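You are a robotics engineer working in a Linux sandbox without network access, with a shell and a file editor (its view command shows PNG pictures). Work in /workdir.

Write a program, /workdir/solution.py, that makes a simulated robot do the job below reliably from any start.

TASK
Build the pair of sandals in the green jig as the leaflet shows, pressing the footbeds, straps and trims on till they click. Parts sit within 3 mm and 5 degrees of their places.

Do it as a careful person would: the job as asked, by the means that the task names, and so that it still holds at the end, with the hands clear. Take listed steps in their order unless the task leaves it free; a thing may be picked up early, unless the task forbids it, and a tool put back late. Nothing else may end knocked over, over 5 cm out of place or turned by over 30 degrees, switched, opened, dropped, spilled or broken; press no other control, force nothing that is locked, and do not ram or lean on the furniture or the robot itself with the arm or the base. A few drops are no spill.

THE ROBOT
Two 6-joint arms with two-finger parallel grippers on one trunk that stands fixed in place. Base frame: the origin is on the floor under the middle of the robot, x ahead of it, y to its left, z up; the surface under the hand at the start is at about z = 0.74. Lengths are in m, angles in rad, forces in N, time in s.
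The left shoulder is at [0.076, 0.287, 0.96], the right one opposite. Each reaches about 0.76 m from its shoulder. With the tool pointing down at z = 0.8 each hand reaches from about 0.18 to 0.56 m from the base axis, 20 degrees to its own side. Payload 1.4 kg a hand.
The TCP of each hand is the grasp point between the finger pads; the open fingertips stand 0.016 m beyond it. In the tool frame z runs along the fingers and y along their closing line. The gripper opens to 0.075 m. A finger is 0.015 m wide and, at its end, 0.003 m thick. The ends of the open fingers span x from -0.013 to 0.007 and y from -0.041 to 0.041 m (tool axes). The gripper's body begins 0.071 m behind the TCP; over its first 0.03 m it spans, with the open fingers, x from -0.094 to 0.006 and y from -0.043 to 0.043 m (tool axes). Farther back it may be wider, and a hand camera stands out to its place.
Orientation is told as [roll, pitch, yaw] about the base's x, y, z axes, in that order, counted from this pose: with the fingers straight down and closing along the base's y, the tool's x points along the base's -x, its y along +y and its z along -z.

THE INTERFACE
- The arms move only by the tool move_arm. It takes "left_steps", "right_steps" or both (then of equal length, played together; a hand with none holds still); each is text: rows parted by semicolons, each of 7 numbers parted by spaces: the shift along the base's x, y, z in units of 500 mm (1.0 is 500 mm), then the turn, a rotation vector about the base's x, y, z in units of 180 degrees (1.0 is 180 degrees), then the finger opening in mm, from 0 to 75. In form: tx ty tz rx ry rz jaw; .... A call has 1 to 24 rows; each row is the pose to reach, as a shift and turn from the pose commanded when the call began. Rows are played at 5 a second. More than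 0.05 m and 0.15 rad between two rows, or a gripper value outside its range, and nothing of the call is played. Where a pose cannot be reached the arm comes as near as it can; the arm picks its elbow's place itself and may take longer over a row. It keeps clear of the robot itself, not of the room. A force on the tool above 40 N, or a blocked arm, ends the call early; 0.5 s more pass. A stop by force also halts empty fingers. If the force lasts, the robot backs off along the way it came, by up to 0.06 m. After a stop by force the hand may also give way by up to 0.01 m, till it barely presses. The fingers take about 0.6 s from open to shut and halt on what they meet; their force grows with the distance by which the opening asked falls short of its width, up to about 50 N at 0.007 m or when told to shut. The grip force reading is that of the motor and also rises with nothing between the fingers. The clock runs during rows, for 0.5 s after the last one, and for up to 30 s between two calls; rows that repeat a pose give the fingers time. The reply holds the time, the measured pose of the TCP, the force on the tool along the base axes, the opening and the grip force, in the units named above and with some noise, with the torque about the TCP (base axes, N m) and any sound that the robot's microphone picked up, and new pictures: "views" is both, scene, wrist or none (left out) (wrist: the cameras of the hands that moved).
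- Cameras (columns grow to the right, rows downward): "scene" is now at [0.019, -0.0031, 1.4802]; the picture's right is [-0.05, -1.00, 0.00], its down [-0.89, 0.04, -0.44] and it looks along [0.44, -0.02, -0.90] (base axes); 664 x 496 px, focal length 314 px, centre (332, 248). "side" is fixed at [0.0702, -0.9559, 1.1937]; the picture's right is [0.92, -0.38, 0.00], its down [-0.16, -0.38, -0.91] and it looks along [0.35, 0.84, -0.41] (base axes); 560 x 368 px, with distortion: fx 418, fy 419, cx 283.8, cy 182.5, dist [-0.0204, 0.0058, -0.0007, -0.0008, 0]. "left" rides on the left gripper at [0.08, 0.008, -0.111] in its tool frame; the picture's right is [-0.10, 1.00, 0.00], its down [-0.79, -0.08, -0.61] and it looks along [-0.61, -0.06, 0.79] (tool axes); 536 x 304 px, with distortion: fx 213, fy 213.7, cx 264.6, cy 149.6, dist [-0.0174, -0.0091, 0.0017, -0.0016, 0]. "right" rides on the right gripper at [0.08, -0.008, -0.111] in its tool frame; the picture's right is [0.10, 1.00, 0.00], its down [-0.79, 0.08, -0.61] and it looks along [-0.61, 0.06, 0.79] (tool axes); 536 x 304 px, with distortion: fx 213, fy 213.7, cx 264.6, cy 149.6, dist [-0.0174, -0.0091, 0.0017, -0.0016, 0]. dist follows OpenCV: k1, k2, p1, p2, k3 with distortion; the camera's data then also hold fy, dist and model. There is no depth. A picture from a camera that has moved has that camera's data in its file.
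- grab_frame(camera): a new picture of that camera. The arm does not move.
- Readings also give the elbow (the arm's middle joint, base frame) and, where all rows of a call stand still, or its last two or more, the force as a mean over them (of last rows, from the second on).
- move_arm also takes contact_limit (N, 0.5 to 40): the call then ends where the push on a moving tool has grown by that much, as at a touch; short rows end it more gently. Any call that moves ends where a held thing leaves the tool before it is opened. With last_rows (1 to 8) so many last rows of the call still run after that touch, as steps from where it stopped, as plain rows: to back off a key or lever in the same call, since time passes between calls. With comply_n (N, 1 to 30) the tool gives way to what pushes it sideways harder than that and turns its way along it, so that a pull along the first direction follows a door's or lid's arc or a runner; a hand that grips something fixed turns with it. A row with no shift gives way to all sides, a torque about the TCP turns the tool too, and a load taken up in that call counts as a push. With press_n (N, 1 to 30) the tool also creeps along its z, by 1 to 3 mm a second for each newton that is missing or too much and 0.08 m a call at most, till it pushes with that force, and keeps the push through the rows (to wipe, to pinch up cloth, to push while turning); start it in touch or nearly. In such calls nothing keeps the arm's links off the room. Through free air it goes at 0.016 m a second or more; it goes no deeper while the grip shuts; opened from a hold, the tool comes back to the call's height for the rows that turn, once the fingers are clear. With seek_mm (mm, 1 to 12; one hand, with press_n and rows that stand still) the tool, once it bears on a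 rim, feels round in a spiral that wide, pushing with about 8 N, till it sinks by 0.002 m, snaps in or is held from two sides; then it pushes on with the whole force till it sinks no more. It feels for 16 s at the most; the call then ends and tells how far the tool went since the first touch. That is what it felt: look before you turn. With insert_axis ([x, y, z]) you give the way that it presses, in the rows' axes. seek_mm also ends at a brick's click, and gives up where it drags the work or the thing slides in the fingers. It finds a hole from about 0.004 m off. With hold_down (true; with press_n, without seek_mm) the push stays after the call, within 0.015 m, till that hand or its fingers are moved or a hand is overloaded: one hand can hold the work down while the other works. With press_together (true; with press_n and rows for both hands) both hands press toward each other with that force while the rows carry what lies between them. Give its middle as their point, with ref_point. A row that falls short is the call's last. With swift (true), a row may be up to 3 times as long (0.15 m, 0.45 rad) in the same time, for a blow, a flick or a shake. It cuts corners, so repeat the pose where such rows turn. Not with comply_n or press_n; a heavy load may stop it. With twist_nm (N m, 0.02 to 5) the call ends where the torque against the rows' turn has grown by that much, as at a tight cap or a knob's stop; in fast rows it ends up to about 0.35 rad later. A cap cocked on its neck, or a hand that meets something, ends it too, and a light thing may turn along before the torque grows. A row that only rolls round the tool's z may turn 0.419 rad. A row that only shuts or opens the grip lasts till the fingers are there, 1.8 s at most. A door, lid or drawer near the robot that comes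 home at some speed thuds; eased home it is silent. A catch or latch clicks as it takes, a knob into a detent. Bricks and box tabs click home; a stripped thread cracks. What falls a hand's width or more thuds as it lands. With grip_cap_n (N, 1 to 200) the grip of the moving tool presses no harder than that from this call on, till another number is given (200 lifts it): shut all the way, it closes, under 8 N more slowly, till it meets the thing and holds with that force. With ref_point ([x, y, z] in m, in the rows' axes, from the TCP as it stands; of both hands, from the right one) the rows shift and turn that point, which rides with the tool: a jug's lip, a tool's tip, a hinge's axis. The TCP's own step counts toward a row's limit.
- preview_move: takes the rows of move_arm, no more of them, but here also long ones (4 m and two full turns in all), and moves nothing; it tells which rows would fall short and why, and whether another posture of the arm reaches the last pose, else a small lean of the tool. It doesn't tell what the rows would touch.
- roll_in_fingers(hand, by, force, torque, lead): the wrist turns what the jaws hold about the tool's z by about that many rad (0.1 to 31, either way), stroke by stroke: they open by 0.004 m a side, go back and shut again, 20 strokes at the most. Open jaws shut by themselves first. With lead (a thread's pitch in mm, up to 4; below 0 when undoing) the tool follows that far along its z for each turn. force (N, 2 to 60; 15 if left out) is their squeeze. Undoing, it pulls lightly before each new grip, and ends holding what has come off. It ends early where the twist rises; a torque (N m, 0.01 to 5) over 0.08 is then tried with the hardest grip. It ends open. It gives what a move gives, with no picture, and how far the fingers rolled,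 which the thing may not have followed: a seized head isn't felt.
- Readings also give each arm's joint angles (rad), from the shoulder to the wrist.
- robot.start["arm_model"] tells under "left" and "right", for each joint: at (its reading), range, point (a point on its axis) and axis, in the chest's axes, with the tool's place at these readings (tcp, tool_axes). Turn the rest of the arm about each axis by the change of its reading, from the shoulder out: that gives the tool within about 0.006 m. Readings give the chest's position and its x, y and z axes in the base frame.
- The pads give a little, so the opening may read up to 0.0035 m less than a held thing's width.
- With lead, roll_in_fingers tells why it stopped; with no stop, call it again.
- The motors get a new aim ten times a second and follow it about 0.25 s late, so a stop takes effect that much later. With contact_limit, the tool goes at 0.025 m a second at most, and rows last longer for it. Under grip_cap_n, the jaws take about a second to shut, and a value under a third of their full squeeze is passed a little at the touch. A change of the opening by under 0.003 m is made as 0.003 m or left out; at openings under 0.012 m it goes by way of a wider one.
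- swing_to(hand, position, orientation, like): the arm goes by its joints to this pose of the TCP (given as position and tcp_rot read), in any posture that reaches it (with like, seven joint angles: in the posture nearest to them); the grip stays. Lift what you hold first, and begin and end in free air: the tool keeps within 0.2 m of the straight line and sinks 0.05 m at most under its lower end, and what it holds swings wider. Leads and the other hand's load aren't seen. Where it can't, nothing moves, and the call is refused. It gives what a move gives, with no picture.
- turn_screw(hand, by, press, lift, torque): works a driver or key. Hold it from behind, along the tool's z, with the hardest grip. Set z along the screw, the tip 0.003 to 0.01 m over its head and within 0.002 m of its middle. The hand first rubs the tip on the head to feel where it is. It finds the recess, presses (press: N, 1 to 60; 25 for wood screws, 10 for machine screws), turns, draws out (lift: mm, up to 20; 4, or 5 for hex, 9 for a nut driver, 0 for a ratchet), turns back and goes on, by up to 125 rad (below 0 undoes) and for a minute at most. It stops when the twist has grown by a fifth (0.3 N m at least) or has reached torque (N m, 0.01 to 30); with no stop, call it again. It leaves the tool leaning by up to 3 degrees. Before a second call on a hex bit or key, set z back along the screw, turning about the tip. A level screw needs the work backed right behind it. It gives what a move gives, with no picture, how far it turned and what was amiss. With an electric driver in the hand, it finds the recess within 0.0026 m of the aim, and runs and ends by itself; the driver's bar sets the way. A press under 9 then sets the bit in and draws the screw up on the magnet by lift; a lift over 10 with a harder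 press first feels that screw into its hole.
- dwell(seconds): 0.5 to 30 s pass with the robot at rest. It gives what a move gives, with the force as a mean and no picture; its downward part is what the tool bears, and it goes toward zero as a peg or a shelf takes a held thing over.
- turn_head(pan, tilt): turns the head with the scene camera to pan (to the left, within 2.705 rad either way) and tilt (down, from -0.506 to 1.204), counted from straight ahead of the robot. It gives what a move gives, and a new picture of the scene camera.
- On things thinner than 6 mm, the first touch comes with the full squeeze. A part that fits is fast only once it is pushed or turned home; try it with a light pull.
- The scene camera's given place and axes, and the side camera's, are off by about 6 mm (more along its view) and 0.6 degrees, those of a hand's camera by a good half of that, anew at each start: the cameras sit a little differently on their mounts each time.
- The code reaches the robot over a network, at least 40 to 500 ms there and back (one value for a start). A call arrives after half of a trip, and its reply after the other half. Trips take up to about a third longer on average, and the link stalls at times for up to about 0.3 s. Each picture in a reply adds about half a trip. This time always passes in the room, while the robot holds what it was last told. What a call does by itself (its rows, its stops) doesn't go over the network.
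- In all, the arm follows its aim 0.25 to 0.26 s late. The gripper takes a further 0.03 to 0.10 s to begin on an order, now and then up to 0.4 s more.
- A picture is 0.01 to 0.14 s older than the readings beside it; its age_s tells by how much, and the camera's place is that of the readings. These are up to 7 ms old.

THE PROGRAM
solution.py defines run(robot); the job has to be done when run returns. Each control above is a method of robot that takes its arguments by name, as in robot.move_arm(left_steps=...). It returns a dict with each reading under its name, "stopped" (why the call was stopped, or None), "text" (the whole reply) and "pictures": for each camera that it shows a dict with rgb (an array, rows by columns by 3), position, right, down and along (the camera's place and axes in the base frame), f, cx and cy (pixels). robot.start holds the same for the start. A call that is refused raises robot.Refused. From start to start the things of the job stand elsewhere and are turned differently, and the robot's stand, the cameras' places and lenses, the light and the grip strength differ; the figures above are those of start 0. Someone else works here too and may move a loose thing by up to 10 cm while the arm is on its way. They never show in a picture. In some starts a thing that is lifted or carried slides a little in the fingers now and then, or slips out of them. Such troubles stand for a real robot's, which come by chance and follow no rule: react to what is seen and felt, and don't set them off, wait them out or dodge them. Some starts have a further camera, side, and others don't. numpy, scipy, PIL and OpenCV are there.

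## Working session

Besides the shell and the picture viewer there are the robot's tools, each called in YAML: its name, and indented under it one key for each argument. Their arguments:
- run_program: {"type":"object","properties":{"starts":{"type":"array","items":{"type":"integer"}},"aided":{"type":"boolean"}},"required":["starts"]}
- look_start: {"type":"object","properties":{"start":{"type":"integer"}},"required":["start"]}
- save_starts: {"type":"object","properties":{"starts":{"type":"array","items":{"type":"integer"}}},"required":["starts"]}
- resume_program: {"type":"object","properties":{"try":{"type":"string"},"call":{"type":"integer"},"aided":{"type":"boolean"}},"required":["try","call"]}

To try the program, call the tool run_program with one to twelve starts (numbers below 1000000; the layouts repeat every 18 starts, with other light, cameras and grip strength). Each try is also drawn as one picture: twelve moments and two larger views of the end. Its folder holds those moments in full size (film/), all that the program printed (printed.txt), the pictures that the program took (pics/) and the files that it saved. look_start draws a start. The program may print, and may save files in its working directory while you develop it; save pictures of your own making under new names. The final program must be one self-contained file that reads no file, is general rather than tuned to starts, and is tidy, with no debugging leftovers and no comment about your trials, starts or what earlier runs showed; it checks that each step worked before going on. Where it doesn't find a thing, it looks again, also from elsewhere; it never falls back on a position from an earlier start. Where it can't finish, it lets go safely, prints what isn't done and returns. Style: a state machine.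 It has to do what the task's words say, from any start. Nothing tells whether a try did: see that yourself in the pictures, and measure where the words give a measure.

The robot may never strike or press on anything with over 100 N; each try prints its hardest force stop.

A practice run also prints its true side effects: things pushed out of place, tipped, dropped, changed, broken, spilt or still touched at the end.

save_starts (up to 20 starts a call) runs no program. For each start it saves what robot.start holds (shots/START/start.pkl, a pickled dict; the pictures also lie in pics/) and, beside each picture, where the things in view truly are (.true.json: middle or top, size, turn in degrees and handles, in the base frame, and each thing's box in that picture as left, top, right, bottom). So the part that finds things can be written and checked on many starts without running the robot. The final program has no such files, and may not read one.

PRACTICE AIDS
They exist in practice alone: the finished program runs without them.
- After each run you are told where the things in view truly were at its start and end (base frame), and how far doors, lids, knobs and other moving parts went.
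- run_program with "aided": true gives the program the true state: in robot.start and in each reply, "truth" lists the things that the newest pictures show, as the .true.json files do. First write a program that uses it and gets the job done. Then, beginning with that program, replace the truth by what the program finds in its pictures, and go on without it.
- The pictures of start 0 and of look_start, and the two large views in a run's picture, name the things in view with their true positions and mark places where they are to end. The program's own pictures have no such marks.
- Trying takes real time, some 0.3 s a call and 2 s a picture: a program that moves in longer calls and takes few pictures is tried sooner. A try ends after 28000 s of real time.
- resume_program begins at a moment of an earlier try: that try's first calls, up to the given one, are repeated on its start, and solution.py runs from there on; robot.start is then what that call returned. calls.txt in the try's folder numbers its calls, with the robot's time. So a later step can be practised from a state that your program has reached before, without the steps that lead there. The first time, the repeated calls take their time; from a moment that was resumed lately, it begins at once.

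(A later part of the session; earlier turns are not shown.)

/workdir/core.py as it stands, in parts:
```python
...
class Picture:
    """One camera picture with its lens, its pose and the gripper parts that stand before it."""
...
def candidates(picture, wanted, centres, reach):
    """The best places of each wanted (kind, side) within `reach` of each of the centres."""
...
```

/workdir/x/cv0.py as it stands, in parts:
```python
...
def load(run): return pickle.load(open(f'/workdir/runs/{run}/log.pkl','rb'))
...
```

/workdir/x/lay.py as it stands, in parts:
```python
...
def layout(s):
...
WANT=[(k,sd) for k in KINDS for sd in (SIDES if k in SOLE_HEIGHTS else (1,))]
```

```bash
cd /workdir && cat src/f_finder.py src/g_arm.py
```

```text
# ---------------------------------------------------------------- finding parts on the bench

WHITENING = np.array([[0.3, 0.4, 0.3], [2.5, -2.5, 0], [0, 1.8, -1.8]], np.float32)


def logarithm(colours):
    return np.log(colours).astype(np.float32) @ WHITENING.T


def blur(image, width):
    return cv2.GaussianBlur(image, (0, 0), max(width, 0.1), borderType=cv2.BORDER_REPLICATE)


class Overhead:
    """A patch of a picture laid flat on the bench, with slow changes of light taken out."""

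    HALO = 8 * MM

    def __init__(self, picture, centre, half, pitch):
        self.eye, self.pitch = picture.pose[:3, 3], pitch
        steps = np.arange(-int(half / pitch), int(half / pitch) + 1) * pitch
        self.corner = np.asarray(centre) + steps[0]
        x, y = np.meshgrid(steps + centre[0], steps + centre[1])
        local = apply(invert(picture.pose), np.stack([x, y, np.full_like(x, TABLE)], -1))
        pixels = picture.pixels(local)
        self.valid = (picture.sees(pixels) & (local[..., 2] > 0.03)).astype(np.float32)
        middle = len(steps) // 2
        grain = pitch / np.sqrt(abs(np.linalg.det([pixels[middle + 1, middle] - pixels[middle, middle],
                                                   pixels[middle, middle + 1] - pixels[middle, middle]])) + 1e-6)
        self.softness = np.hypot(0.7 * grain / pitch, 0.7)
        colours = blur(logarithm(picture.sample(pixels) + 8), 0.7)
        weights = self.valid[..., None]
        slow = blur(colours * weights, self.HALO / pitch) / (blur(self.valid, self.HALO / pitch)[..., None] + 1e-6)
        self.detail = (colours - slow) * weights
        self.energy = np.dstack([(self.detail ** 2).sum(-1), self.valid])

    def template(self, shape, placement):
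        """How the part would look here, the zone that tells of it, and the corner of both."""
        points = apply(placement, shape.points)
        flat = self.eye[:2] + (points - self.eye)[:, :2] * (self.eye[2] - TABLE) / (self.eye[2] - points[:, 2:])
        margin = 0.5 * self.HALO + 2 * self.pitch
        corner = np.minimum(flat.min(0), points[:, :2].min(0)) - margin
        size = np.ceil((flat.max(0) + margin - corner) / self.pitch).astype(int)
        canvas = np.zeros((2 * size[1], 2 * size[0], 4), np.float32)
        facing = ((shape.normals @ placement[:3, :3].T) * (self.eye - points[shape.faces[:, 0]])).sum(1) > 0
        order = np.flatnonzero(facing)[np.argsort(points[shape.faces[facing], 2].mean(1))]
        triangles = np.rint((((flat - corner) / self.pitch) * 2 + 0.5) * 16).astype(np.int32)[shape.faces[order]]
        shades = np.c_[shape.shades(placement)[order] - 1, np.ones(len(order))]
        for triangle, shade in zip(triangles, shades.tolist()):
            cv2.fillConvexPoly(canvas, triangle, shade, cv2.LINE_8, 4)
        canvas = cv2.resize(canvas, tuple(size.tolist()), interpolation=cv2.INTER_AREA)
        colours = logarithm(1 + 0.92 * blur(canvas[..., :3], self.softness))
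        detail = colours - cv2.GaussianBlur(colours, (0, 0), self.HALO / self.pitch, borderType=cv2.BORDER_CONSTANT)
        zone = np.minimum(blur(canvas[..., 3], 0.25 * margin / self.pitch + 0.5) * 5, 1)
        return detail, zone, corner

    def match(self, shape, placement):
        """Slides the part over the patch: the likeness (1 at best) at each place, and the first place's shift."""
        detail, zone, corner = self.template(shape, placement)
        if np.greater(zone.shape, self.valid.shape).any():
            return np.zeros((1, 1)), np.zeros(2)
        own = (detail ** 2).sum(-1) * zone
        shared = cv2.matchTemplate(self.detail, detail * zone[..., None], cv2.TM_CCORR)
        total = cv2.matchTemplate(self.energy, np.dstack([zone, 0.6 * own]), cv2.TM_CCORR)
        return 2 * shared / (total + 0.4 * own.sum()), self.corner - corner


def stances(kind):
    """The ways in which a part rests on the bench, each with the turn after which it looks the same."""
    if kind in STRAPS:
        lying = shift(z=STRAPS[kind].band / 2 * MM) @ turn(y=np.pi / 2) @ shift(z=-STRAPS[kind].crown / 2 * MM)
        return [(lying, 2 * np.pi), (np.eye(4), np.pi)]
    return [(np.eye(4), 2 * np.pi / SYMMETRY[kind])]


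@dataclass(eq=False)
class Part:
    kind: str
    side: int
    pose: np.ndarray
    doubt: np.ndarray = None
    likeness: float = 0.0

    @property
    def shape(self):
        return shape_of(self.kind, self.side)

    @property
    def points(self):
        return apply(self.pose, self.shape.points)

    @property
    def centre(self):
        return (self.points.min(0) + self.points.max(0)) / 2


def candidates(picture, wanted, centres, reach):
    """The best places of each wanted (kind, side) within `reach` of each of the centres."""
    found = []
    for centre in centres:
        views = {}
        for kind, side in wanted:
            shape = shape_of(kind, side)
            radius = norm(shape.points - shape.points.mean(0)).max()
            pitch, half = (4 * MM, 0.15) if kind in SOLE_HEIGHTS else (2 * MM, 0.085)
            view = views[pitch] = views.get(pitch) or Overhead(picture, centre, reach + half, pitch)
            for stance, period in stances(kind):
                options = []
                count = int(np.ceil(period * radius / (3.6 * pitch)))
                for yaw in np.arange(count) * period / count:
                    placement = shift(*centre, TABLE) @ turn(z=yaw) @ stance
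                    likeness, first = view.match(shape, placement)
                    for _ in range(2):
                        best, place = cv2.minMaxLoc(likeness)[1::2]
                        options.append(Part(kind, side, shift(*first + np.array(place) * pitch) @ placement,
                                            likeness=best))
                        cv2.circle(likeness, place, int(radius / pitch), 0, -1)
                found += distinct(options, radius)[:2]
    return found


def distinct(parts, distance):
    kept = []
    for part in sorted(parts, key=lambda part: -part.likeness):
        if part.likeness > 0.25 and all(norm(part.pose[:2, 3] - other.pose[:2, 3]) > distance for other in kept):
            kept.append(part)
    return kept


def hunt(picture, bodies, frame, doubt, enough, others=(), tries=40):
    """Fits from guesses all over a wide prior, till one of them is borne out."""
    guesses = np.random.default_rng(1).normal(size=(tries, doubt.shape[1]))
    guesses[0] = 0
    best = Estimate(frame, doubt)
    for guess in guesses:
        found = fit([picture], bodies, frame @ from_vector(doubt @ guess), doubt * 0.6, others)
        if found.support * found.length > best.support * best.length:
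            best = found
        if best.support > enough:
            break
    return fit([picture], bodies, best.pose, doubt * 0.6, others) if best.support else best


# ---------------------------------------------------------------- where the hands truly are

WIDEST = 0.075
BACKLASH = 0.003
# Of each joint: its offset, its give under load (rad per N m) and its lag behind the last motion.
USUAL_ERRORS = np.array([[0, 0, 0, 0, 0, 0], [0, 0.7, 0.5, 9, 12, 7.5], [-2, 0, 0, 0, -1, -1]]) / 1000
ERROR_SPREADS = np.array([[20, 15, 15, 40, 40, 40], [0.01, 1, 1.5, 4, 4, 3], [1, 0.3, 0.3, 0.5, 1, 1]]) / 1000
# The same for how far the readings trail the command, and how much that scatters from move to move.
USUAL_LAGS = np.array([[0, 0, 0, 0, 0, 0], [0, 0, 0, 0, 0, 0], [2.2, 7, 5, 3, 0.8, 3]]) / 1000
LAG_SPREADS = np.array([[5, 6, 6, 6, 6, 6], [0, 1.5, 2, 5, 5, 5], [1, 3, 3, 2, 1, 1.5]]) / 1000
LAG_SCATTER = np.array([1, 2, 3.5, 2.5, 1, 1]) / 1000


def box(x0, x1, y0, y1, z0, z1):
    return np.array(list(itertools.product((x0, x1), (y0, y1), (z0, z1)))) * MM


class Arm:
    """One arm: its readings, what it was last told, and the errors that lie between readings and truth."""

    def __init__(self, side, reply):
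        self.side, self.name = side, NAMES[side]
        self.errors, self.base, self.local = USUAL_ERRORS, np.eye(4), np.eye(4)
        self.joints, self.slack, self.load = None, np.zeros(6), np.zeros(6)
        self.read(reply)
        self.aim, self.jaw = self.joints, min(self.opening, WIDEST)
        self.lags, self.lag_covariance = USUAL_LAGS, LAG_SPREADS.T[:, None] ** 2 * np.eye(3)
        self.given_mount = invert(chain(side, self.joints)[0]) @ Picture(reply["pictures"][self.name]).pose
        self.fingertips = Estimate(invert(self.given_mount), reframe(self.given_mount) @ spread((2.2, 2.2, 4.5), 0.2))
        self.mount = self.given_mount

    def read(self, reply):
        rotation = pose(Rotation.from_euler("xyz", reply[self.name + "_tcp_rot"]).as_matrix())
        self.follow(shift(*reply[self.name + "_position"]) @ rotation @ DOWNWARD)
        self.opening = reply[self.name + "_grip_width"]
        self.force = np.array(reply[self.name + "_contact_force"])

    def follow(self, reading):
        joints = solve(self.side, reading)
        if self.joints is not None:
            self.slack = np.clip(self.slack + (joints - self.joints) / BACKLASH, -1, 1)
        self.joints = joints

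    def causes(self, joints):
        slack = np.clip(self.slack + (joints - self.joints) / BACKLASH, -1, 1)
        return np.array([np.ones(6), weight_torques(self.side, joints) + self.load, slack])

    @property
    def tool(self):
        joints = self.joints + (self.errors * self.causes(self.joints)).sum(0)
        return self.local @ self.base @ chain(self.side, joints)[0]

    def joints_for(self, tool):
        """The readings at which the tool truly has this pose."""
        true = solve(self.side, invert(self.local @ self.base) @ tool)
        joints = true - (self.errors * self.causes(self.joints)).sum(0)
        return true - (self.errors * self.causes(joints)).sum(0)

    def aim_for(self, joints):
        return joints + (self.lags * self.causes(joints)).sum(0)

    def learn_lag(self):
        """A Kalman step for each joint, after a move through free air."""
        causes = self.causes(self.joints).T
        self.lag_covariance[:, 0, 0] += (0.3 * LAG_SCATTER) ** 2
        pull = np.einsum("jab,jb->ja", self.lag_covariance, causes)
        gain = pull / ((pull * causes).sum(1) + LAG_SCATTER ** 2)[:, None]
        miss = np.clip(self.aim - self.aim_for(self.joints), -0.02, 0.02)
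        self.lags = self.lags + (gain * miss[:, None]).T
        self.lag_covariance = self.lag_covariance - gain[:, :, None] * pull[:, None]

    def picture(self, reply):
        picture = Picture(reply["pictures"][self.name])
        self.follow(picture.pose @ invert(self.given_mount))
        picture.pose = self.tool @ self.mount
        width = 500 * self.opening + 27
        picture.block(apply(self.tool, box(-94, 8, -width, width, -56, -110)), 2)
        picture.block(apply(self.tool, box(-94, 8, -45, 45, -66, -130)), 2)
        return picture

    def find_fingers(self, picture):
        """Measures how the camera sits on the hand, from the fingers' outlines."""
        found = fit([picture], fingers(np.eye(4), self.opening), picture.pose @ self.fingertips.pose,
                    self.fingertips.doubt)
        if found.support > 0.6:
            self.fingertips = Estimate(invert(picture.pose) @ found.pose, found.doubt, found.support)
            self.mount = invert(self.fingertips.pose)


class Calibration:
    """Finds the arms' errors and the jig's pose from all that the hands' cameras have seen of the jig.

    The unknowns: six of the jig and the trunk, then for each arm its joints' errors, its camera and its base.
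    """

    JIG_DOUBT = spread((15, 15, 0), (0, 0, 2))[:, [0, 1, 5]]
    TRUNK_DOUBT = reframe(shift(z=LINKS[0, 2])) @ spread((0, 0, 4), (0.5, 1.2, 0))[:, 2:5]
    OWN = {1: slice(6, 36), -1: slice(36, 66)}

    def __init__(self, arms, jig):
        self.arms, self.first_guess, self.jig = arms, jig, jig
        self.sightings = []
        self.state, self.covariance = np.zeros(66), np.eye(66)

    @staticmethod
    def base_doubt(arm):
        return reframe(shift(*LINKS[0] * (1, arm.side, 1))) @ spread(2, 0.25)

    def predict(self, arm, joints, causes):
        """The jig as the camera should see it, how that depends on the unknowns, and its scatter."""
        joints = joints + (arm.errors * causes).sum(0)
        tool = arm.base @ chain(arm.side, joints)[0]
        at_base, at_tool = reframe(invert(self.jig) @ arm.base), reframe(invert(self.jig) @ tool)
        motions = at_base @ screws(arm.side, joints)
        slopes = np.zeros((6, len(self.state)))
        slopes[:, :6] = np.c_[self.JIG_DOUBT, -at_base @ self.TRUNK_DOUBT]
        slopes[:, self.OWN[arm.side]] = np.hstack([*(-motions * (causes * ERROR_SPREADS)[:, None]),
                                                   at_tool @ arm.fingertips.doubt, -at_base @ self.base_doubt(arm)])
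        scatter = np.c_[motions * (0.0008, 0.0003, 0.0003, 0.0005, 0.0006, 0.0006), at_tool @ spread(0.25, 0.08)]
        return invert(tool @ arm.mount) @ self.jig, slopes, scatter @ scatter.T

    def doubt(self, arm):
        """How unsure the jig's pose is from where the camera stands now."""
        _, slopes, scatter = self.predict(arm, arm.joints, arm.causes(arm.joints))
        return np.linalg.cholesky(slopes @ self.covariance @ slopes.T + scatter)

    def add(self, arm, picture, found):
        self.sightings.append((arm, arm.joints, arm.causes(arm.joints), invert(picture.pose) @ found.pose,
                               found.doubt @ found.doubt.T))
        for _ in range(2 if len(self.sightings) < 12 else 1):
            self.improve()

    def improve(self):
        information, pull = np.eye(len(self.state)), -self.state
        for arm, joints, causes, seen, noise in self.sightings:
            due, slopes, scatter = self.predict(arm, joints, causes)
            miss = to_vector(invert(due) @ seen)
            weights = np.linalg.inv(noise + scatter)
            if len(self.sightings) > 12:
                weights /= 1 + miss @ weights @ miss / 40
            information += slopes.T @ weights @ slopes
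            pull = pull + slopes.T @ weights @ miss
        self.covariance = np.linalg.inv(information)
        self.state = self.state + self.covariance @ pull
        self.jig = self.first_guess @ from_vector(self.JIG_DOUBT @ self.state[:3])
        for arm in self.arms:
            errors, camera, base = np.split(self.state[self.OWN[arm.side]], (18, 24))
            arm.errors = USUAL_ERRORS + errors.reshape(3, 6) * ERROR_SPREADS
            arm.mount = invert(arm.fingertips.pose @ from_vector(arm.fingertips.doubt @ camera))
            arm.base = from_vector(self.TRUNK_DOUBT @ self.state[3:6] + self.base_doubt(arm) @ base)


# ---------------------------------------------------------------- moving

class Rig:
    """The robot's controls, told in true poses."""

    def __init__(self, robot):
        self.robot = robot
        self.arms = {side: Arm(side, robot.start) for side in SIDES}
        self.clicks = 0

    def call(self, control, **arguments):
        reply = getattr(self.robot, control)(**arguments)
        for arm in self.arms.values():
            arm.read(reply)
        self.clicks += reply["text"].count("click")
        return reply

    def play(self, arm, postures, **options):
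        """Sends postures as rows, and returns the last reply."""
        for first in range(0, len(postures), 24):
            batch = postures[first:first + 24]
            start, *tools = chain(arm.side, [arm.aim, *batch])[0]
            rows = [[*offset(start, tool) / np.repeat((0.5, np.pi), 3), arm.jaw / MM] for tool in tools]
            text = "; ".join(" ".join(f"{value:.6f}" for value in row) for row in rows)
            reply = self.call("move_arm", **{arm.name + "_steps": text}, **options)
            arm.aim = batch[-1]
            if reply["stopped"]:
                arm.aim = arm.aim_for(arm.joints)
                break
        return reply

    def sweep(self, arm, aims, pace=0.04, **options):
        """Goes through these commands, by the joints, in rows of at most `pace`."""
        postures = [arm.aim]
        for aim in aims:
            tools = chain(arm.side, np.linspace(postures[-1], aim, 21))[0]
            steps = np.array([offset(a, b) for a, b in zip(tools, tools[1:])])
            count = 20 * max(norm(steps[:, :3]).max() / pace, norm(steps[:, 3:]).max() / 0.135)
            postures += list(np.linspace(postures[-1], aim, int(count) + 2)[1:])
        return self.play(arm, postures[1:], **options)

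    def glide(self, arm, tool, pace=0.02, free=True, **options):
        """Goes to a pose in a straight line."""
        start = arm.tool
        way = offset(start, tool)
        shares = np.linspace(0, 1, int(max(norm(way[:3]) / 0.02, norm(way[3:]) / 0.1)) + 2)[1:]
        reply = self.sweep(arm, [arm.aim_for(arm.joints_for(displaced(start, way * share))) for share in shares],
                           pace, **options)
        if free and not reply["stopped"]:
            arm.learn_lag()
        return reply

    def steer(self, arm, tool, across=1 * MM, upright=2 * MM, tries=4, pace=0.02):
        """Glides to a pose, and corrects till it is near enough."""
        for _ in range(tries):
            self.glide(arm, tool, pace)
            miss = offset(arm.tool, tool)
            if norm(miss[:2]) < across and abs(miss[2]) < upright:
                break

    def grip(self, arm, opening):
        arm.jaw = opening
        self.play(arm, [arm.aim] * 3)

    def bear_down(self, arm, point, force, pace=0.008):
        """Sets the command so far beyond the present posture that the hand pushes straight down on a point."""
        arm.load = np.zeros(6)
        resting = arm.aim_for(arm.joints)
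        load = torques(arm.side, arm.joints, apply(invert(arm.base), point), (0, 0, force))
        reply = self.sweep(arm, [resting - load / STIFFNESS], pace)
        arm.load = load
        return reply

    def look(self, arm):
        return arm.picture(self.robot.grab_frame(camera=arm.name))
```

```bash
cd /workdir && cat x/dev.py x/e6.py x/lay.py x/d1.py build.py
```

```text
# ---- dev helpers
import pickle,time,os
np.set_printoptions(precision=1,suppress=True,linewidth=200)
KIND={'toe strap':'toe','instep strap':'instep','ankle strap':'ankle','leather flower':'flower','dress buckle':'buckle','dome stud':'dome'}
def true_part(t):
    n=t['name'];k=KIND.get(n) or n.split()[1];side=-1 if n.startswith('right') else 1
    T=shift(*t['centre'])@turn(z=(t['yaw']+90)*DEG)
    if k in STRAPS and t['tilt']>45: T=T@turn(z=np.pi)@turn(y=np.pi/2)
    return k,side,T@shift(z=-t['size'][2]/2)
class Tap:
    def __init__(s,robot,replay=None):
        s.r=robot;s.Refused=robot.Refused;s.old=pickle.load(open('/workdir/runs/%s/log.pkl'%replay[0],'rb'))[:replay[1]+1] if replay else []
        s.start=s.old[0]['o'] if replay else robot.start;s.log=[dict(n='start',a={},o=dict(s.start))];s.last=s.start
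    def __getattr__(s,n):
        def f(**a):
            k=len(s.log)
            if k<len(s.old):
                assert s.old[k]['n']==n,(k,n,s.old[k]['n'])
                if s.old[k]['a']!=a: print('replay differs',k)
                o=s.old[k]['o']
            else: o=getattr(s.r,n)(**a)
            s.last=o;s.log.append(dict(n=n,a=a,o=dict(o)));return o
        return f
    def save(s): pickle.dump(s.log,open('log.pkl','wb'))
def draw(P,bodies,r=75,z=3,others=(),centre=None,count=900):
    c=Contour(P,bodies,others,count)
    u=centre if centre is not None else (c.pixels.min(0)+c.pixels.max(0))/2 if len(c.pixels) else P.centre
    rx,ry=(r,r) if np.isscalar(r) else r
    M=np.array([[-z,0,rx*z+u[0]*z],[0,-z,ry*z+u[1]*z]],float)
    im=cv2.warpAffine(np.clip(P.rgb,0,255).astype(np.uint8),M,(int(2*rx*z),int(2*ry*z)),flags=cv2.INTER_CUBIC)
    if len(c.pixels):
      for p in c.pixels@M[:,:2].T+M[:,2]:
        x,y=np.rint(p).astype(int)
        if 0<=x<im.shape[1] and 0<=y<im.shape[0]: im[y,x]=(0,255,255)
    return im
I4=np.eye(4)
PARK={s:shift(.12,.6*s,1.0)@turn(z=1.3*s)@DOWNWARD for s in SIDES}
def grasp(x,y,z,yaw,tilt): return shift(x*MM,y*MM,z*MM+5.7*MM*abs(np.sin(tilt)))@turn(z=yaw)@turn(y=-tilt)@DOWNWARD@shift(z=-15.8*MM)
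class X:
    def __init__(s,robot):
        s.rig=Rig(robot);s.placed=[];s.n=0
        s.truth=[true_part(t) for t in robot.start['truth']]
    def travel(s,a,T):
        a.local=I4;assert leeway(a.joints_for(T))>0,(a.joints_for(T));s.rig.sweep(a,[a.aim_for(a.joints_for(T))]);a.learn_lag()
    def save(s,P,bodies,others=()):
        s.n+=1;cv2.imwrite('o%03d.png'%s.n,draw(P,bodies,(200,130),2,others,centre=(268,150),count=1500)[...,::-1])
    def locate(s,a,P,others=(),add=True):
        a.local=I4;P.pose=a.tool@a.mount;C=s.C;O=fingers(a.tool,a.opening)+[(S,a.tool@T) for S,T in others]
        B=[(JIG,I4)]+s.placed
        f=hunt(P,B,C.jig,C.doubt(a)*1.5,.7,O) if sum(x[0] is a for x in C.sightings)<2 else fit([P],B,C.jig,C.doubt(a)*3,O,count=700)
        if f.support>.5:
            rel=invert(a.tool)@f.pose;e=offset(a.tool,C.jig@invert(rel))*1000
            if add: C.add(a,P,f)
            a.local=C.jig@invert(rel)@invert(a.tool);P.pose=a.tool@a.mount
            return f.support,e
        return f.support,None
    def setup(s):
        rig=s.rig;st=rig.robot.start
        for a in rig.arms.values(): a.find_fingers(a.picture(st));s.travel(a,PARK[a.side])
        P=Picture(rig.call('turn_head',pan=0.,tilt=1.)['pictures']['scene'])
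        b=cv2.GaussianBlur(P.rgb,(0,0),1.5);v,u=np.nonzero((b[...,1]>b[...,0]*1.02)&(b[...,1]>b[...,2]*.95)&(b[...,1]>60))
        d=np.c_[(np.c_[u,v]-P.centre)/P.focal,np.ones(len(u))]@P.pose[:3,:3].T;Q=P.pose[:3,3]+d*((.746-P.pose[2,3])/d[:,2])[:,None]
        Q=Q[(abs(Q[:,1])<.25)&(Q[:,0]>.2)&(Q[:,0]<.75)];m=np.median(Q,0)
        for i in range(5): m=Q[(abs(Q-m)<.15).all(1)].mean(0)
        f=fit([P],[(JIG,I4)],shift(*m[:2],TABLE+PLATE*MM),spread((10,10,.01),(.01,.01,2)));print('jig',f.support,to_vector(f.pose)*1000)
        s.C=Calibration(list(rig.arms.values()),shift(*f.pose[:2,3],TABLE+PLATE*MM)@turn(z=heading(f.pose)))
        for a in rig.arms.values():
            for x,y,z,yaw,t in [(-.08,.06,.16,0,.15),(-.06,-.05,.1,-.6,.3),(-.1,.05,.08,.5,.1),(0,.08,.1,-1,.25),(-.04,0,.07,0,.4)]:
                T=s.C.jig@shift(x,y*a.side,z)@turn(z=yaw*a.side)@turn(y=-t)@DOWNWARD
                if leeway(a.joints_for(T))<.03: print('skip');continue
                s.travel(a,T);P=rig.look(a);r=s.locate(a,P)
            print(a.name,r);s.travel(a,a.tool@shift(z=-.1));s.travel(a,PARK[a.side])
    def pick(s,a,k,side,T,G,jaw=.075,caps=(10,20)):
        rig=s.rig;S=shape_of(k,side);a.jaw=jaw
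        s.travel(a,shift(z=.13)@T@G);rig.glide(a,shift(z=.05)@T@G)
        P=rig.look(a);f=hunt(P,[(S,I4)],T,spread((12,12,2),(.5,.5,2)),.7,fingers(a.tool,a.opening),10);T=f.pose
        rig.steer(a,shift(z=.018)@T@G)
        P=rig.look(a);f=fit([P],[(S,I4)],T,spread((2,2,1.5),(.5,.5,1)),fingers(a.tool,a.opening));T=f.pose;s.save(P,[(S,T)],fingers(a.tool,a.opening))
        rig.steer(a,T@G,upright=.7*MM,pace=.006)
        H=invert(a.tool)@T;print('pick',k,'%.2f'%f.support,'miss',offset(T@G,a.tool)*1000,'z',T[2,3]*1000)
        a.jaw=0
        for c in caps:
            o=rig.play(a,[a.aim]*3,grip_cap_n=c);print('  cap',c,a.opening*1000,o[a.name+'_finger_force'],a.force)
        rig.glide(a,shift(z=.07)@a.tool,.015)
        if k=='outsole': S=Shape([(q*(1,a.opening/.056,1),t,m) for q,t,m in [prism(SOLE*(1,side),0,10,k)]+[turned_solid([(3.8,10),(3.8,33),(2.8,35)],p,k,8) for p in PEGS]]);H=H@shift(y=.004*side*(1-a.opening/.056))
        P=rig.look(a);f=fit([P],[(S,I4)],a.tool@H,spread((2,2,1),(2,2,3)),fingers(a.tool,a.opening));s.save(P,[(S,f.pose)],fingers(a.tool,a.opening))
        print('  held w=%.1f sup %.2f'%(a.opening*1000,f.support),to_vector(invert(a.tool@H)@f.pose)*1000)
        return invert(a.tool)@f.pose
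    def where(s,a,k,side,H,goal,add=True):
        S=shape_of(k,side);P=s.rig.look(a);r=s.locate(a,P,[(S,H)],add);W=[(JIG,s.C.jig)]+[(q,s.C.jig@T) for q,T in s.placed]
        f=fit([P],[(S,I4)],a.tool@H,spread(.7,1),fingers(a.tool,a.opening)+W);s.save(P,[(S,f.pose)]+W,fingers(a.tool,a.opening))
        print('  look: jig %.2f'%r[0],r[1],'held %.2f'%f.support,to_vector(invert(a.tool@H)@f.pose)*1000,'rel',to_vector(invert(goal)@f.pose)*1000)
        return invert(a.tool)@f.pose
    def place(s,a,k,side,H,entry,offsets,forces,target=None):
        rig=s.rig;goal=s.C.jig@(seat(k,side) if target is None else target);rel=lambda:to_vector(invert(goal)@a.tool@H)*1000
        at=lambda x,y,z:goal@shift(x*MM,y*MM,z*MM)@invert(H)
        s.travel(a,at(0,0,55));rig.steer(a,at(0,0,entry+12))
        if k!='outsole': H=s.where(a,k,side,H,goal)
        if k=='outsole':
            rig.steer(a,at(0,0,entry+5),across=.5*MM);rig.steer(a,at(0,0,entry+3),across=.5*MM);rig.glide(a,at(0,0,entry-9),.003,free=False)
        else:
            rig.steer(a,at(*offsets[0],entry+5),across=.5*MM);H=s.where(a,k,side,H,goal)
            for how,F,Rr,x,y in TESTS[k]:
                rig.glide(a,at(*(rel()[:2]),entry+8),.005,free=False) if rel()[2]<entry+1 else 0
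                rig.steer(a,at(x,y,entry+3),across=1*MM,tries=2);r0=rel()
                if how=='spiral': s.spiral(a,lambda u,v:at(x+u,y+v,entry),F,Rr);txt=''
                else:
                    rig.glide(a,at(x,y,entry-1),.003,free=False)
                    o=rig.play(a,[a.aim]*3,press_n=F,seek_mm=Rr,insert_axis=[0,0,-1]);txt=[l for l in o['text'].split('\n') if not l.startswith(('left','right','ch','head','clock'))]
                r1=rel();print(how,F,Rr,x,y,r0[:3],'->',r1,a.force,txt)
                if how!='spiral':
                    o=rig.play(a,[a.aim]*1,contact_limit=.5) if 0 else s.resync(a)
            x,y=rel()[:2]
            if rel()[2]>entry-1.5: print('again');rig.glide(a,at(x,y,entry+5),.005,free=False);H=s.where(a,k,side,H,goal);rig.steer(a,at(0,0,entry+3));s.spiral(a,lambda u,v:at(u,v,entry),3,4);print(rel());x,y=rel()[:2]
            s.where(a,k,side,H,goal,False)
        if rel()[2]>3 and k=='cork': rig.glide(a,at(x,y,-3),.003,free=False);print(' on',rel(),a.force)
        c=rig.clicks;anchor=a.tool
        for F in forces:
            o=s.press(a,anchor,F);print('  F',F,rel(),a.force,o['stopped'] or '',[l for l in o['text'].split('\n') if not l.startswith(('left','right','ch','head','clock'))])
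            if rig.clicks>c or o['stopped']: break
        s.press(a,anchor,0.5,.02)
        if k!='outsole': H=s.where(a,k,side,H,goal,False)
        a.load=np.zeros(6)
        T=a.tool@H;rig.grip(a,min(a.opening+(.014 if k!='outsole' else .04),.075));rig.glide(a,shift(z=.045)@a.tool,.01)
        S=shape_of(k,side);P=rig.look(a);s.locate(a,P,[(S,invert(a.tool)@T)]);W=[(JIG,s.C.jig)]+[(q,s.C.jig@T) for q,T in s.placed]
        f=fit([P],[(S,I4)],T,spread(1.5,1),fingers(a.tool,a.opening)+W);s.save(P,[(S,f.pose)]+W,fingers(a.tool,a.opening));print('  placed %.2f'%f.support,to_vector(invert(goal)@f.pose)*1000)
        print('  truth',[(t['centre'],t['foot_top_z']) for t in rig.robot.last['truth'] if true_part(t)[0]==k]);s.placed.append((S,invert(s.C.jig)@f.pose));rig.glide(a,shift(z=.03)@a.tool);return s.placed[-1][1]
    def resync(s,a):
        now=a.tool;s.rig.glide(a,shift(z=.05)@now,.01,free=False)
        e=a.aim_for(a.joints);print('   creep',offset(chain(a.side,a.aim)[0],chain(a.side,e)[0])*1000);a.aim=e
    def spiral(s,a,at,F,radius):
        n=19;u=np.arange(1,n+1)/n;ang=np.arange(n)*2*np.pi/6.5
        xy=np.vstack([[(0,0)]*3,np.c_[np.cos(ang),np.sin(ang)]*(radius*(.35+.65*u))[:,None],[(0,0)]*2])
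        slack,prev,aims=a.slack,a.joints,[]
        for k,p in enumerate(xy):
            T=at(*p);q=a.joints_for(T);slack=np.clip(slack+(q-prev)/BACKLASH,-1,1);prev=q
            load=torques(a.side,q,apply(invert(a.base),T[:3,3]),(0,0,F*min(k/2,1)))
            aims.append(q+(a.lags*np.array([np.ones(6),weight_torques(a.side,q),slack])).sum(0)-load/STIFFNESS)
        return s.rig.play(a,aims)
    def press(s,a,T,F,pace=.008):
        T=shift(z=a.tool[2,3]-T[2,3])@T
        a.load=torques(a.side,a.joints,apply(invert(a.base),T[:3,3]),(0,0,F));q=a.joints_for(T);load=a.load;a.load=np.zeros(6)
        aim=q+(a.lags*np.array([np.ones(6),weight_torques(a.side,q),np.zeros(6)])).sum(0)-load/STIFFNESS
        o=s.rig.sweep(a,[aim],pace);a.load=load;return o
    def find(s,k,side=None,i=0): return [T for kk,sd,T in s.truth if kk==k and side in(None,sd)][i]
    def checkpoint(s,name):
        r=s.rig.robot;s.rig.robot=None;pickle.dump(s,open('/tmp/ck_%s.pkl'%name,'wb')) if 0 else 0;s.rig.robot=r;print('== checkpoint',name,len(r.log)-1)
def run(robot):
    robot=Tap(robot,REPLAY);x=X(robot);L,R=x.rig.arms[1],x.rig.arms[-1]
    try:
        x.setup()
        H=x.pick(L,'outsole',1,x.find('outsole',1),grasp(-20,4,0,4*DEG,.1),caps=(10,))
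        T=x.place(L,'outsole',1,H,5,[(0,0)],[]);x.travel(L,PARK[1]);x.checkpoint('outsole')
        H=x.pick(R,'cork',1,x.find('cork',1),grasp(-24,4,6,3*DEG,.5),caps=(200,))
        T=x.place(R,'cork',1,H,25,[(2.5,0),(2,0),(1.5,0),(1,0),(0,0),(0,.7),(0,-.7)],[2],T@shift(z=.010));x.travel(R,PARK[-1]);x.checkpoint('cork')
        H=x.pick(L,'footbed',1,x.find('footbed',1),grasp(-24,4,1,3*DEG,.35),caps=(200,))
        T=x.place(L,'footbed',1,H,5,[(0,0)],[2,5,10,15,20,25,30],T@shift(z=.02));x.checkpoint('footbed')
        H=x.pick(L,'instep',1,x.find('instep'),grasp(0,0,14,0,.15),caps=(10,25))
        T=x.place(L,'instep',1,H,7.6,[(0,0)],[2,5,10,15,20,25,30],T@invert(seat('footbed',1))@seat('instep',1));x.checkpoint('instep')
        B=x.find('buckle');B=B@turn(z=np.pi) if abs(heading(B))>np.pi/2 else B
        H=x.pick(L,'buckle',1,B,grasp(0,0,1.5,0,.15),.05,caps=(25,))
        T=x.place(L,'buckle',1,H,4.8,[(0,0)],[2,5,10,15,20,25,30],T@invert(seat('instep',1))@seat('buckle',1))
        x.travel(L,PARK[1])
    finally: robot.save()
REPLAY=('014_start3',80)
OFF=[(0,0),(2,0),(-2,0),(0,2),(0,-2),(2.5,2.5),(-2.5,-2.5)]
TESTS=dict(cork=[('spiral',2.5,5,0,0)],buckle=[('spiral',2.5,4,0,0)],footbed=[('spiral',2.5,5,0,0)],instep=[('spiral',2.5,5,0,0)])
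import sys;sys.path.insert(0,'/workdir')
from core import *
import core,json,glob,pickle,time
exec(open('/workdir/x/dev.py').read())
def layout(s):
    seen=[]
    for f in sorted(glob.glob(f'/workdir/shots/{s}/pics/*.true.json')):
        for t in json.load(open(f))['things']:
            if not any(t['centre']==u['centre'] for u in seen): seen.append(t)
    out=[]
    for t in seen:
        try: k,sd,T=true_part(t)
        except Exception: continue
        if k in KINDS: out.append(Part(k,sd if k in SOLE_HEIGHTS else 1,T))
    return out
def start(s): return pickle.load(open(f'/workdir/shots/{s}/start.pkl','rb'))
WANT=[(k,sd) for k in KINDS for sd in (SIDES if k in SOLE_HEIGHTS else (1,))]
from lay import *
print([len(layout(s)) for s in range(18)])
L=pickle.load(open('/workdir/runs/016_start3/log.pkl','rb'))
P=Picture([l for l in L if l['n']=='turn_head'][0]['o']['pictures']['scene'])
ims=[]
for p in layout(3):
    pitch=4*MM if p.kind in SOLE_HEIGHTS else 2*MM
    V=Overhead(P,p.centre[:2],.15 if pitch>3*MM else .075,pitch);l,first=V.match(p.shape,p.pose);b,pl=cv2.minMaxLoc(l)[1::2]
    d,z,c=V.template(p.shape,p.pose);T=np.zeros_like(V.detail);T[pl[1]:pl[1]+d.shape[0],pl[0]:pl[0]+d.shape[1]]=d*z[...,None]
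    print(p.kind,'%.2f'%b,(first+np.array(pl)*pitch)*1000)
    f=lambda D:cv2.resize(np.clip(128+250*(D@np.linalg.inv(WHITENING).T),0,255).astype(np.uint8)[...,::-1],(170,170),interpolation=cv2.INTER_NEAREST)
    ims.append(np.vstack([f(V.detail),f(T)]))
ims+=[ims[0]*0]*(18-len(ims));cv2.imwrite('/workdir/v/a.png',np.vstack([np.hstack(ims[:9]),np.hstack(ims[9:18])]))
import glob,sys
src=''.join(open(f).read() for f in sorted(glob.glob('/workdir/src/[a-z]_*.py')))
open('/workdir/core.py','w').write(src)
```

View /workdir/start0/pics/000_scene.png

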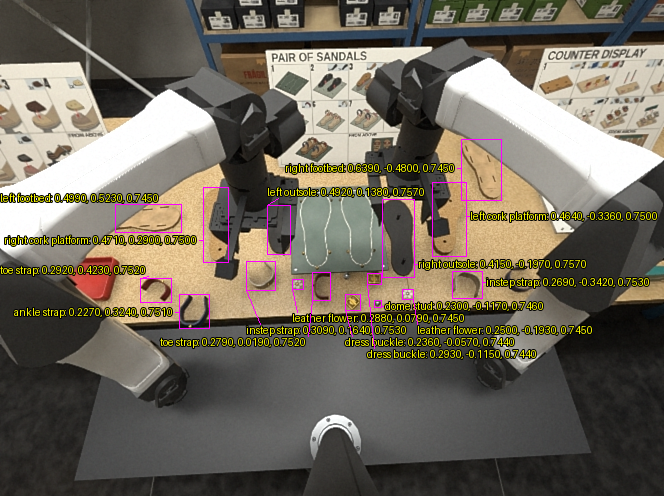

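```bash
cd /workdir && ls runs runs/016_start3 shots/0 shots/0/pics && python3 -c "
import json
d=json.load(open('shots/0/pics/000_scene.true.json'))
print(d.keys())
for t in d['things'][:20]: print(t)
"
```

```text
runs:
002_start1
003_start1
004_start1
005_start12
006_start1
006_start10
006_start13
007_start13
008_start1
009_start3
010_start3
011_start3
012_start3
013_start3
014_start3
015_start3
016_start3
017_start3
018_start3
019_start3

runs/016_start3:
calls.txt
film
film.png
log.pkl
o001.png
o002.png
o003.png
o004.png
o005.png
o006.png
o007.png
o008.png
o009.png
o010.png
o011.png
o012.png
o013.png
o014.png
o015.png
o016.png
o017.png
o018.png
o019.png
o020.png
o021.png
o022.png
o023.png
o024.png
o025.png
o026.png
pics
printed.txt
solution.py

shots/0:
pics
start.pkl

shots/0/pics:
000_left.json
000_left.png
000_left.true.json
000_right.json
000_right.png
000_right.true.json
000_scene.json
000_scene.png
000_scene.true.json
000_side.json
000_side.png
000_side.true.json
dict_keys(['time_s', 'things'])
{'name': 'left outsole', 'centre': [0.492, 0.138, 0.757], 'size': [0.086, 0.235, 0.035], 'yaw': -82.0, 'tilt': 0, 'foot_top_z': [0.74, 0.775], 'box': [267, 205, 290, 254]}
{'name': 'left cork platform', 'centre': [0.464, -0.336, 0.75], 'size': [0.086, 0.235, 0.02], 'yaw': -108.0, 'tilt': 0, 'foot_top_z': [0.74, 0.76], 'box': [432, 182, 466, 256]}
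{'name': 'right outsole', 'centre': [0.415, -0.197, 0.757], 'size': [0.086, 0.235, 0.035], 'yaw': -93.0, 'tilt': 0, 'foot_top_z': [0.74, 0.775], 'box': [382, 199, 414, 277]}
{'name': 'right cork platform', 'centre': [0.471, 0.29, 0.75], 'size': [0.086, 0.235, 0.02], 'yaw': -82.0, 'tilt': 0, 'foot_top_z': [0.74, 0.76], 'box': [203, 187, 228, 262]}
{'name': 'left footbed', 'centre': [0.499, 0.523, 0.745], 'size': [0.086, 0.235, 0.011], 'yaw': -177.0, 'tilt': 0, 'foot_top_z': [0.74, 0.751], 'box': [115, 204, 181, 232]}
{'name': 'toe strap', 'centre': [0.292, 0.423, 0.752], 'size': [0.065, 0.024, 0.042], 'yaw': 61.0, 'tilt': 90, 'foot_top_z': [0.74, 0.764], 'box': [140, 278, 171, 302]}
{'name': 'leather flower', 'centre': [0.288, 0.079, 0.745], 'size': [0.027, 0.027, 0.01], 'yaw': 137.0, 'tilt': 0, 'foot_top_z': [0.74, 0.749], 'box': [292, 279, 303, 289]}
{'name': 'instep strap', 'centre': [0.309, 0.164, 0.753], 'size': [0.063, 0.026, 0.058], 'yaw': -52.0, 'tilt': 90, 'foot_top_z': [0.74, 0.766], 'box': [246, 261, 275, 290]}
{'name': 'dress buckle', 'centre': [0.236, -0.057, 0.744], 'size': [0.034, 0.029, 0.009], 'yaw': -48.0, 'tilt': 0, 'foot_top_z': [0.74, 0.749], 'box': [345, 294, 360, 310]}
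{'name': 'ankle strap', 'centre': [0.227, 0.324, 0.751], 'size': [0.062, 0.022, 0.076], 'yaw': -97.0, 'tilt': 90, 'foot_top_z': [0.74, 0.762], 'box': [179, 294, 209, 328]}
{'name': 'dome stud', 'centre': [0.23, -0.117, 0.746], 'size': [0.016, 0.016, 0.012], 'yaw': 153.0, 'tilt': 0, 'foot_top_z': [0.74, 0.752], 'box': [374, 300, 381, 307]}
{'name': 'right footbed', 'centre': [0.639, -0.48, 0.745], 'size': [0.086, 0.235, 0.011], 'yaw': -88.0, 'tilt': 0, 'foot_top_z': [0.74, 0.751], 'box': [461, 139, 501, 200]}
{'name': 'toe strap', 'centre': [0.279, 0.019, 0.752], 'size': [0.065, 0.024, 0.042], 'yaw': 174.0, 'tilt': 90, 'foot_top_z': [0.74, 0.764], 'box': [312, 272, 330, 300]}
{'name': 'leather flower', 'centre': [0.25, -0.193, 0.745], 'size': [0.027, 0.027, 0.01], 'yaw': -96.0, 'tilt': 0, 'foot_top_z': [0.74, 0.749], 'box': [402, 289, 413, 299]}
{'name': 'instep strap', 'centre': [0.269, -0.342, 0.753], 'size': [0.063, 0.026, 0.058], 'yaw': 71.0, 'tilt': 90, 'foot_top_z': [0.74, 0.766], 'box': [452, 271, 482, 298]}
{'name': 'dress buckle', 'centre': [0.293, -0.115, 0.744], 'size': [0.034, 0.029, 0.009], 'yaw': 89.0, 'tilt': 0, 'foot_top_z': [0.74, 0.749], 'box': [367, 273, 381, 284]}
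```

```bash
cd /workdir && python3 build.py && cat > x/d2.py <<'EOF'
from lay import *
L=pickle.load(open('/workdir/runs/016_start3/log.pkl','rb'))
P=Picture([l for l in L if l['n']=='turn_head'][0]['o']['pictures']['scene'])
cv2.imwrite('/workdir/v/a.png',cv2.resize(P.rgb[...,::-1],None,fx=1.6,fy=1.6,interpolation=cv2.INTER_CUBIC))
import cProfile,pstats
pr=cProfile.Profile();pr.enable()
t=time.time();c=candidates(P,WANT,[(0.3,0.2)],0.1);print(time.time()-t)
pr.disable();pstats.Stats(pr).sort_stats('tottime').print_stats(8)
for p in sorted(c,key=lambda p:-p.likeness)[:12]: print(p.kind,p.side,'%.2f'%p.likeness,p.centre*1000)
for s in range(18):
    l=layout(s);Q=np.array([p.centre for p in l]);print(s,len(l),Q.min(0)[:2]*1000,Q.max(0)[:2]*1000)
EOF
cd x && python3 d2.py 2>&1 | grep -v '^$'
```

```text
[ WARN:0@0.297] global loadsave.cpp:1063 imwrite_ Unsupported depth image for selected encoder is fallbacked to CV_8U.
2.6720173358917236
         179291 function calls in 2.672 seconds
   Ordered by: internal time
   List reduced from 176 to 8 due to restriction <8>
   ncalls  tottime  percall  cumtime  percall filename:lineno(function)
     1046    2.187    0.002    2.187    0.002 {matchTemplate}
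      523    0.070    0.000    0.285    0.001 /workdir/core.py:674(template)
    40354    0.049    0.000    0.049    0.000 {fillConvexPoly}
     1575    0.047    0.000    0.047    0.000 {GaussianBlur}
     5049    0.040    0.000    0.040    0.000 {method 'reduce' of 'numpy.ufunc' objects}
      523    0.032    0.000    2.549    0.005 /workdir/core.py:694(match)
        1    0.028    0.028    2.672    2.672 /workdir/core.py:734(candidates)
flower 1 0.66 [442.  345.5 744.9]
dome 1 0.65 [276.   50.  745.9]
buckle 1 0.64 [249.1 260.6 744.4]
dome 1 0.59 [322.  142.  745.9]
flower 1 0.58 [352.9 362.  744.9]
buckle 1 0.54 [263.1 148.6 744.4]
instep 1 0.48 [435.5 338.9 753. ]
toe 1 0.46 [434.5 335.6 752. ]
instep 1 0.43 [339.3 123.8 768.9]
instep 1 0.42 [293.  253.6 768.9]
toe 1 0.40 [251.7 321.5 752. ]
instep 1 0.39 [341.6 114.9 753. ]
0 16 [ 228.1 -478.8] [639. 523.]
1 16 [ 282.  -527.6] [698.  516.3]
2 16 [ 264.  -488.8] [609.  530.1]
3 16 [ 251.  -522.5] [567.  518.2]
4 16 [ 334.  -461.7] [657.  629.1]
5 16 [ 246.  -354.5] [605.  578.3]
6 16 [ 251.  -471.5] [565.5 522.8]
7 16 [ 289.7 -629.1] [598.  420.5]
8 16 [ 236.  -500.7] [549.  542.5]
9 16 [ 195.  -517.5] [495.  398.4]
10 16 [ 183.  -439.8] [478. 624.]
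11 16 [ 341.  -502.2] [628.8 483.9]
12 16 [ 179.  -521.8] [453.  495.9]
13 16 [ 303. -439.] [549.  492.2]
14 16 [ 197. -558.] [605. 485.]
15 16 [ 250.  -496.6] [590.  502.7]
16 16 [ 199.  -568.9] [461.7 488.3]
17 16 [ 199.  -481.5] [473. 565.]
```

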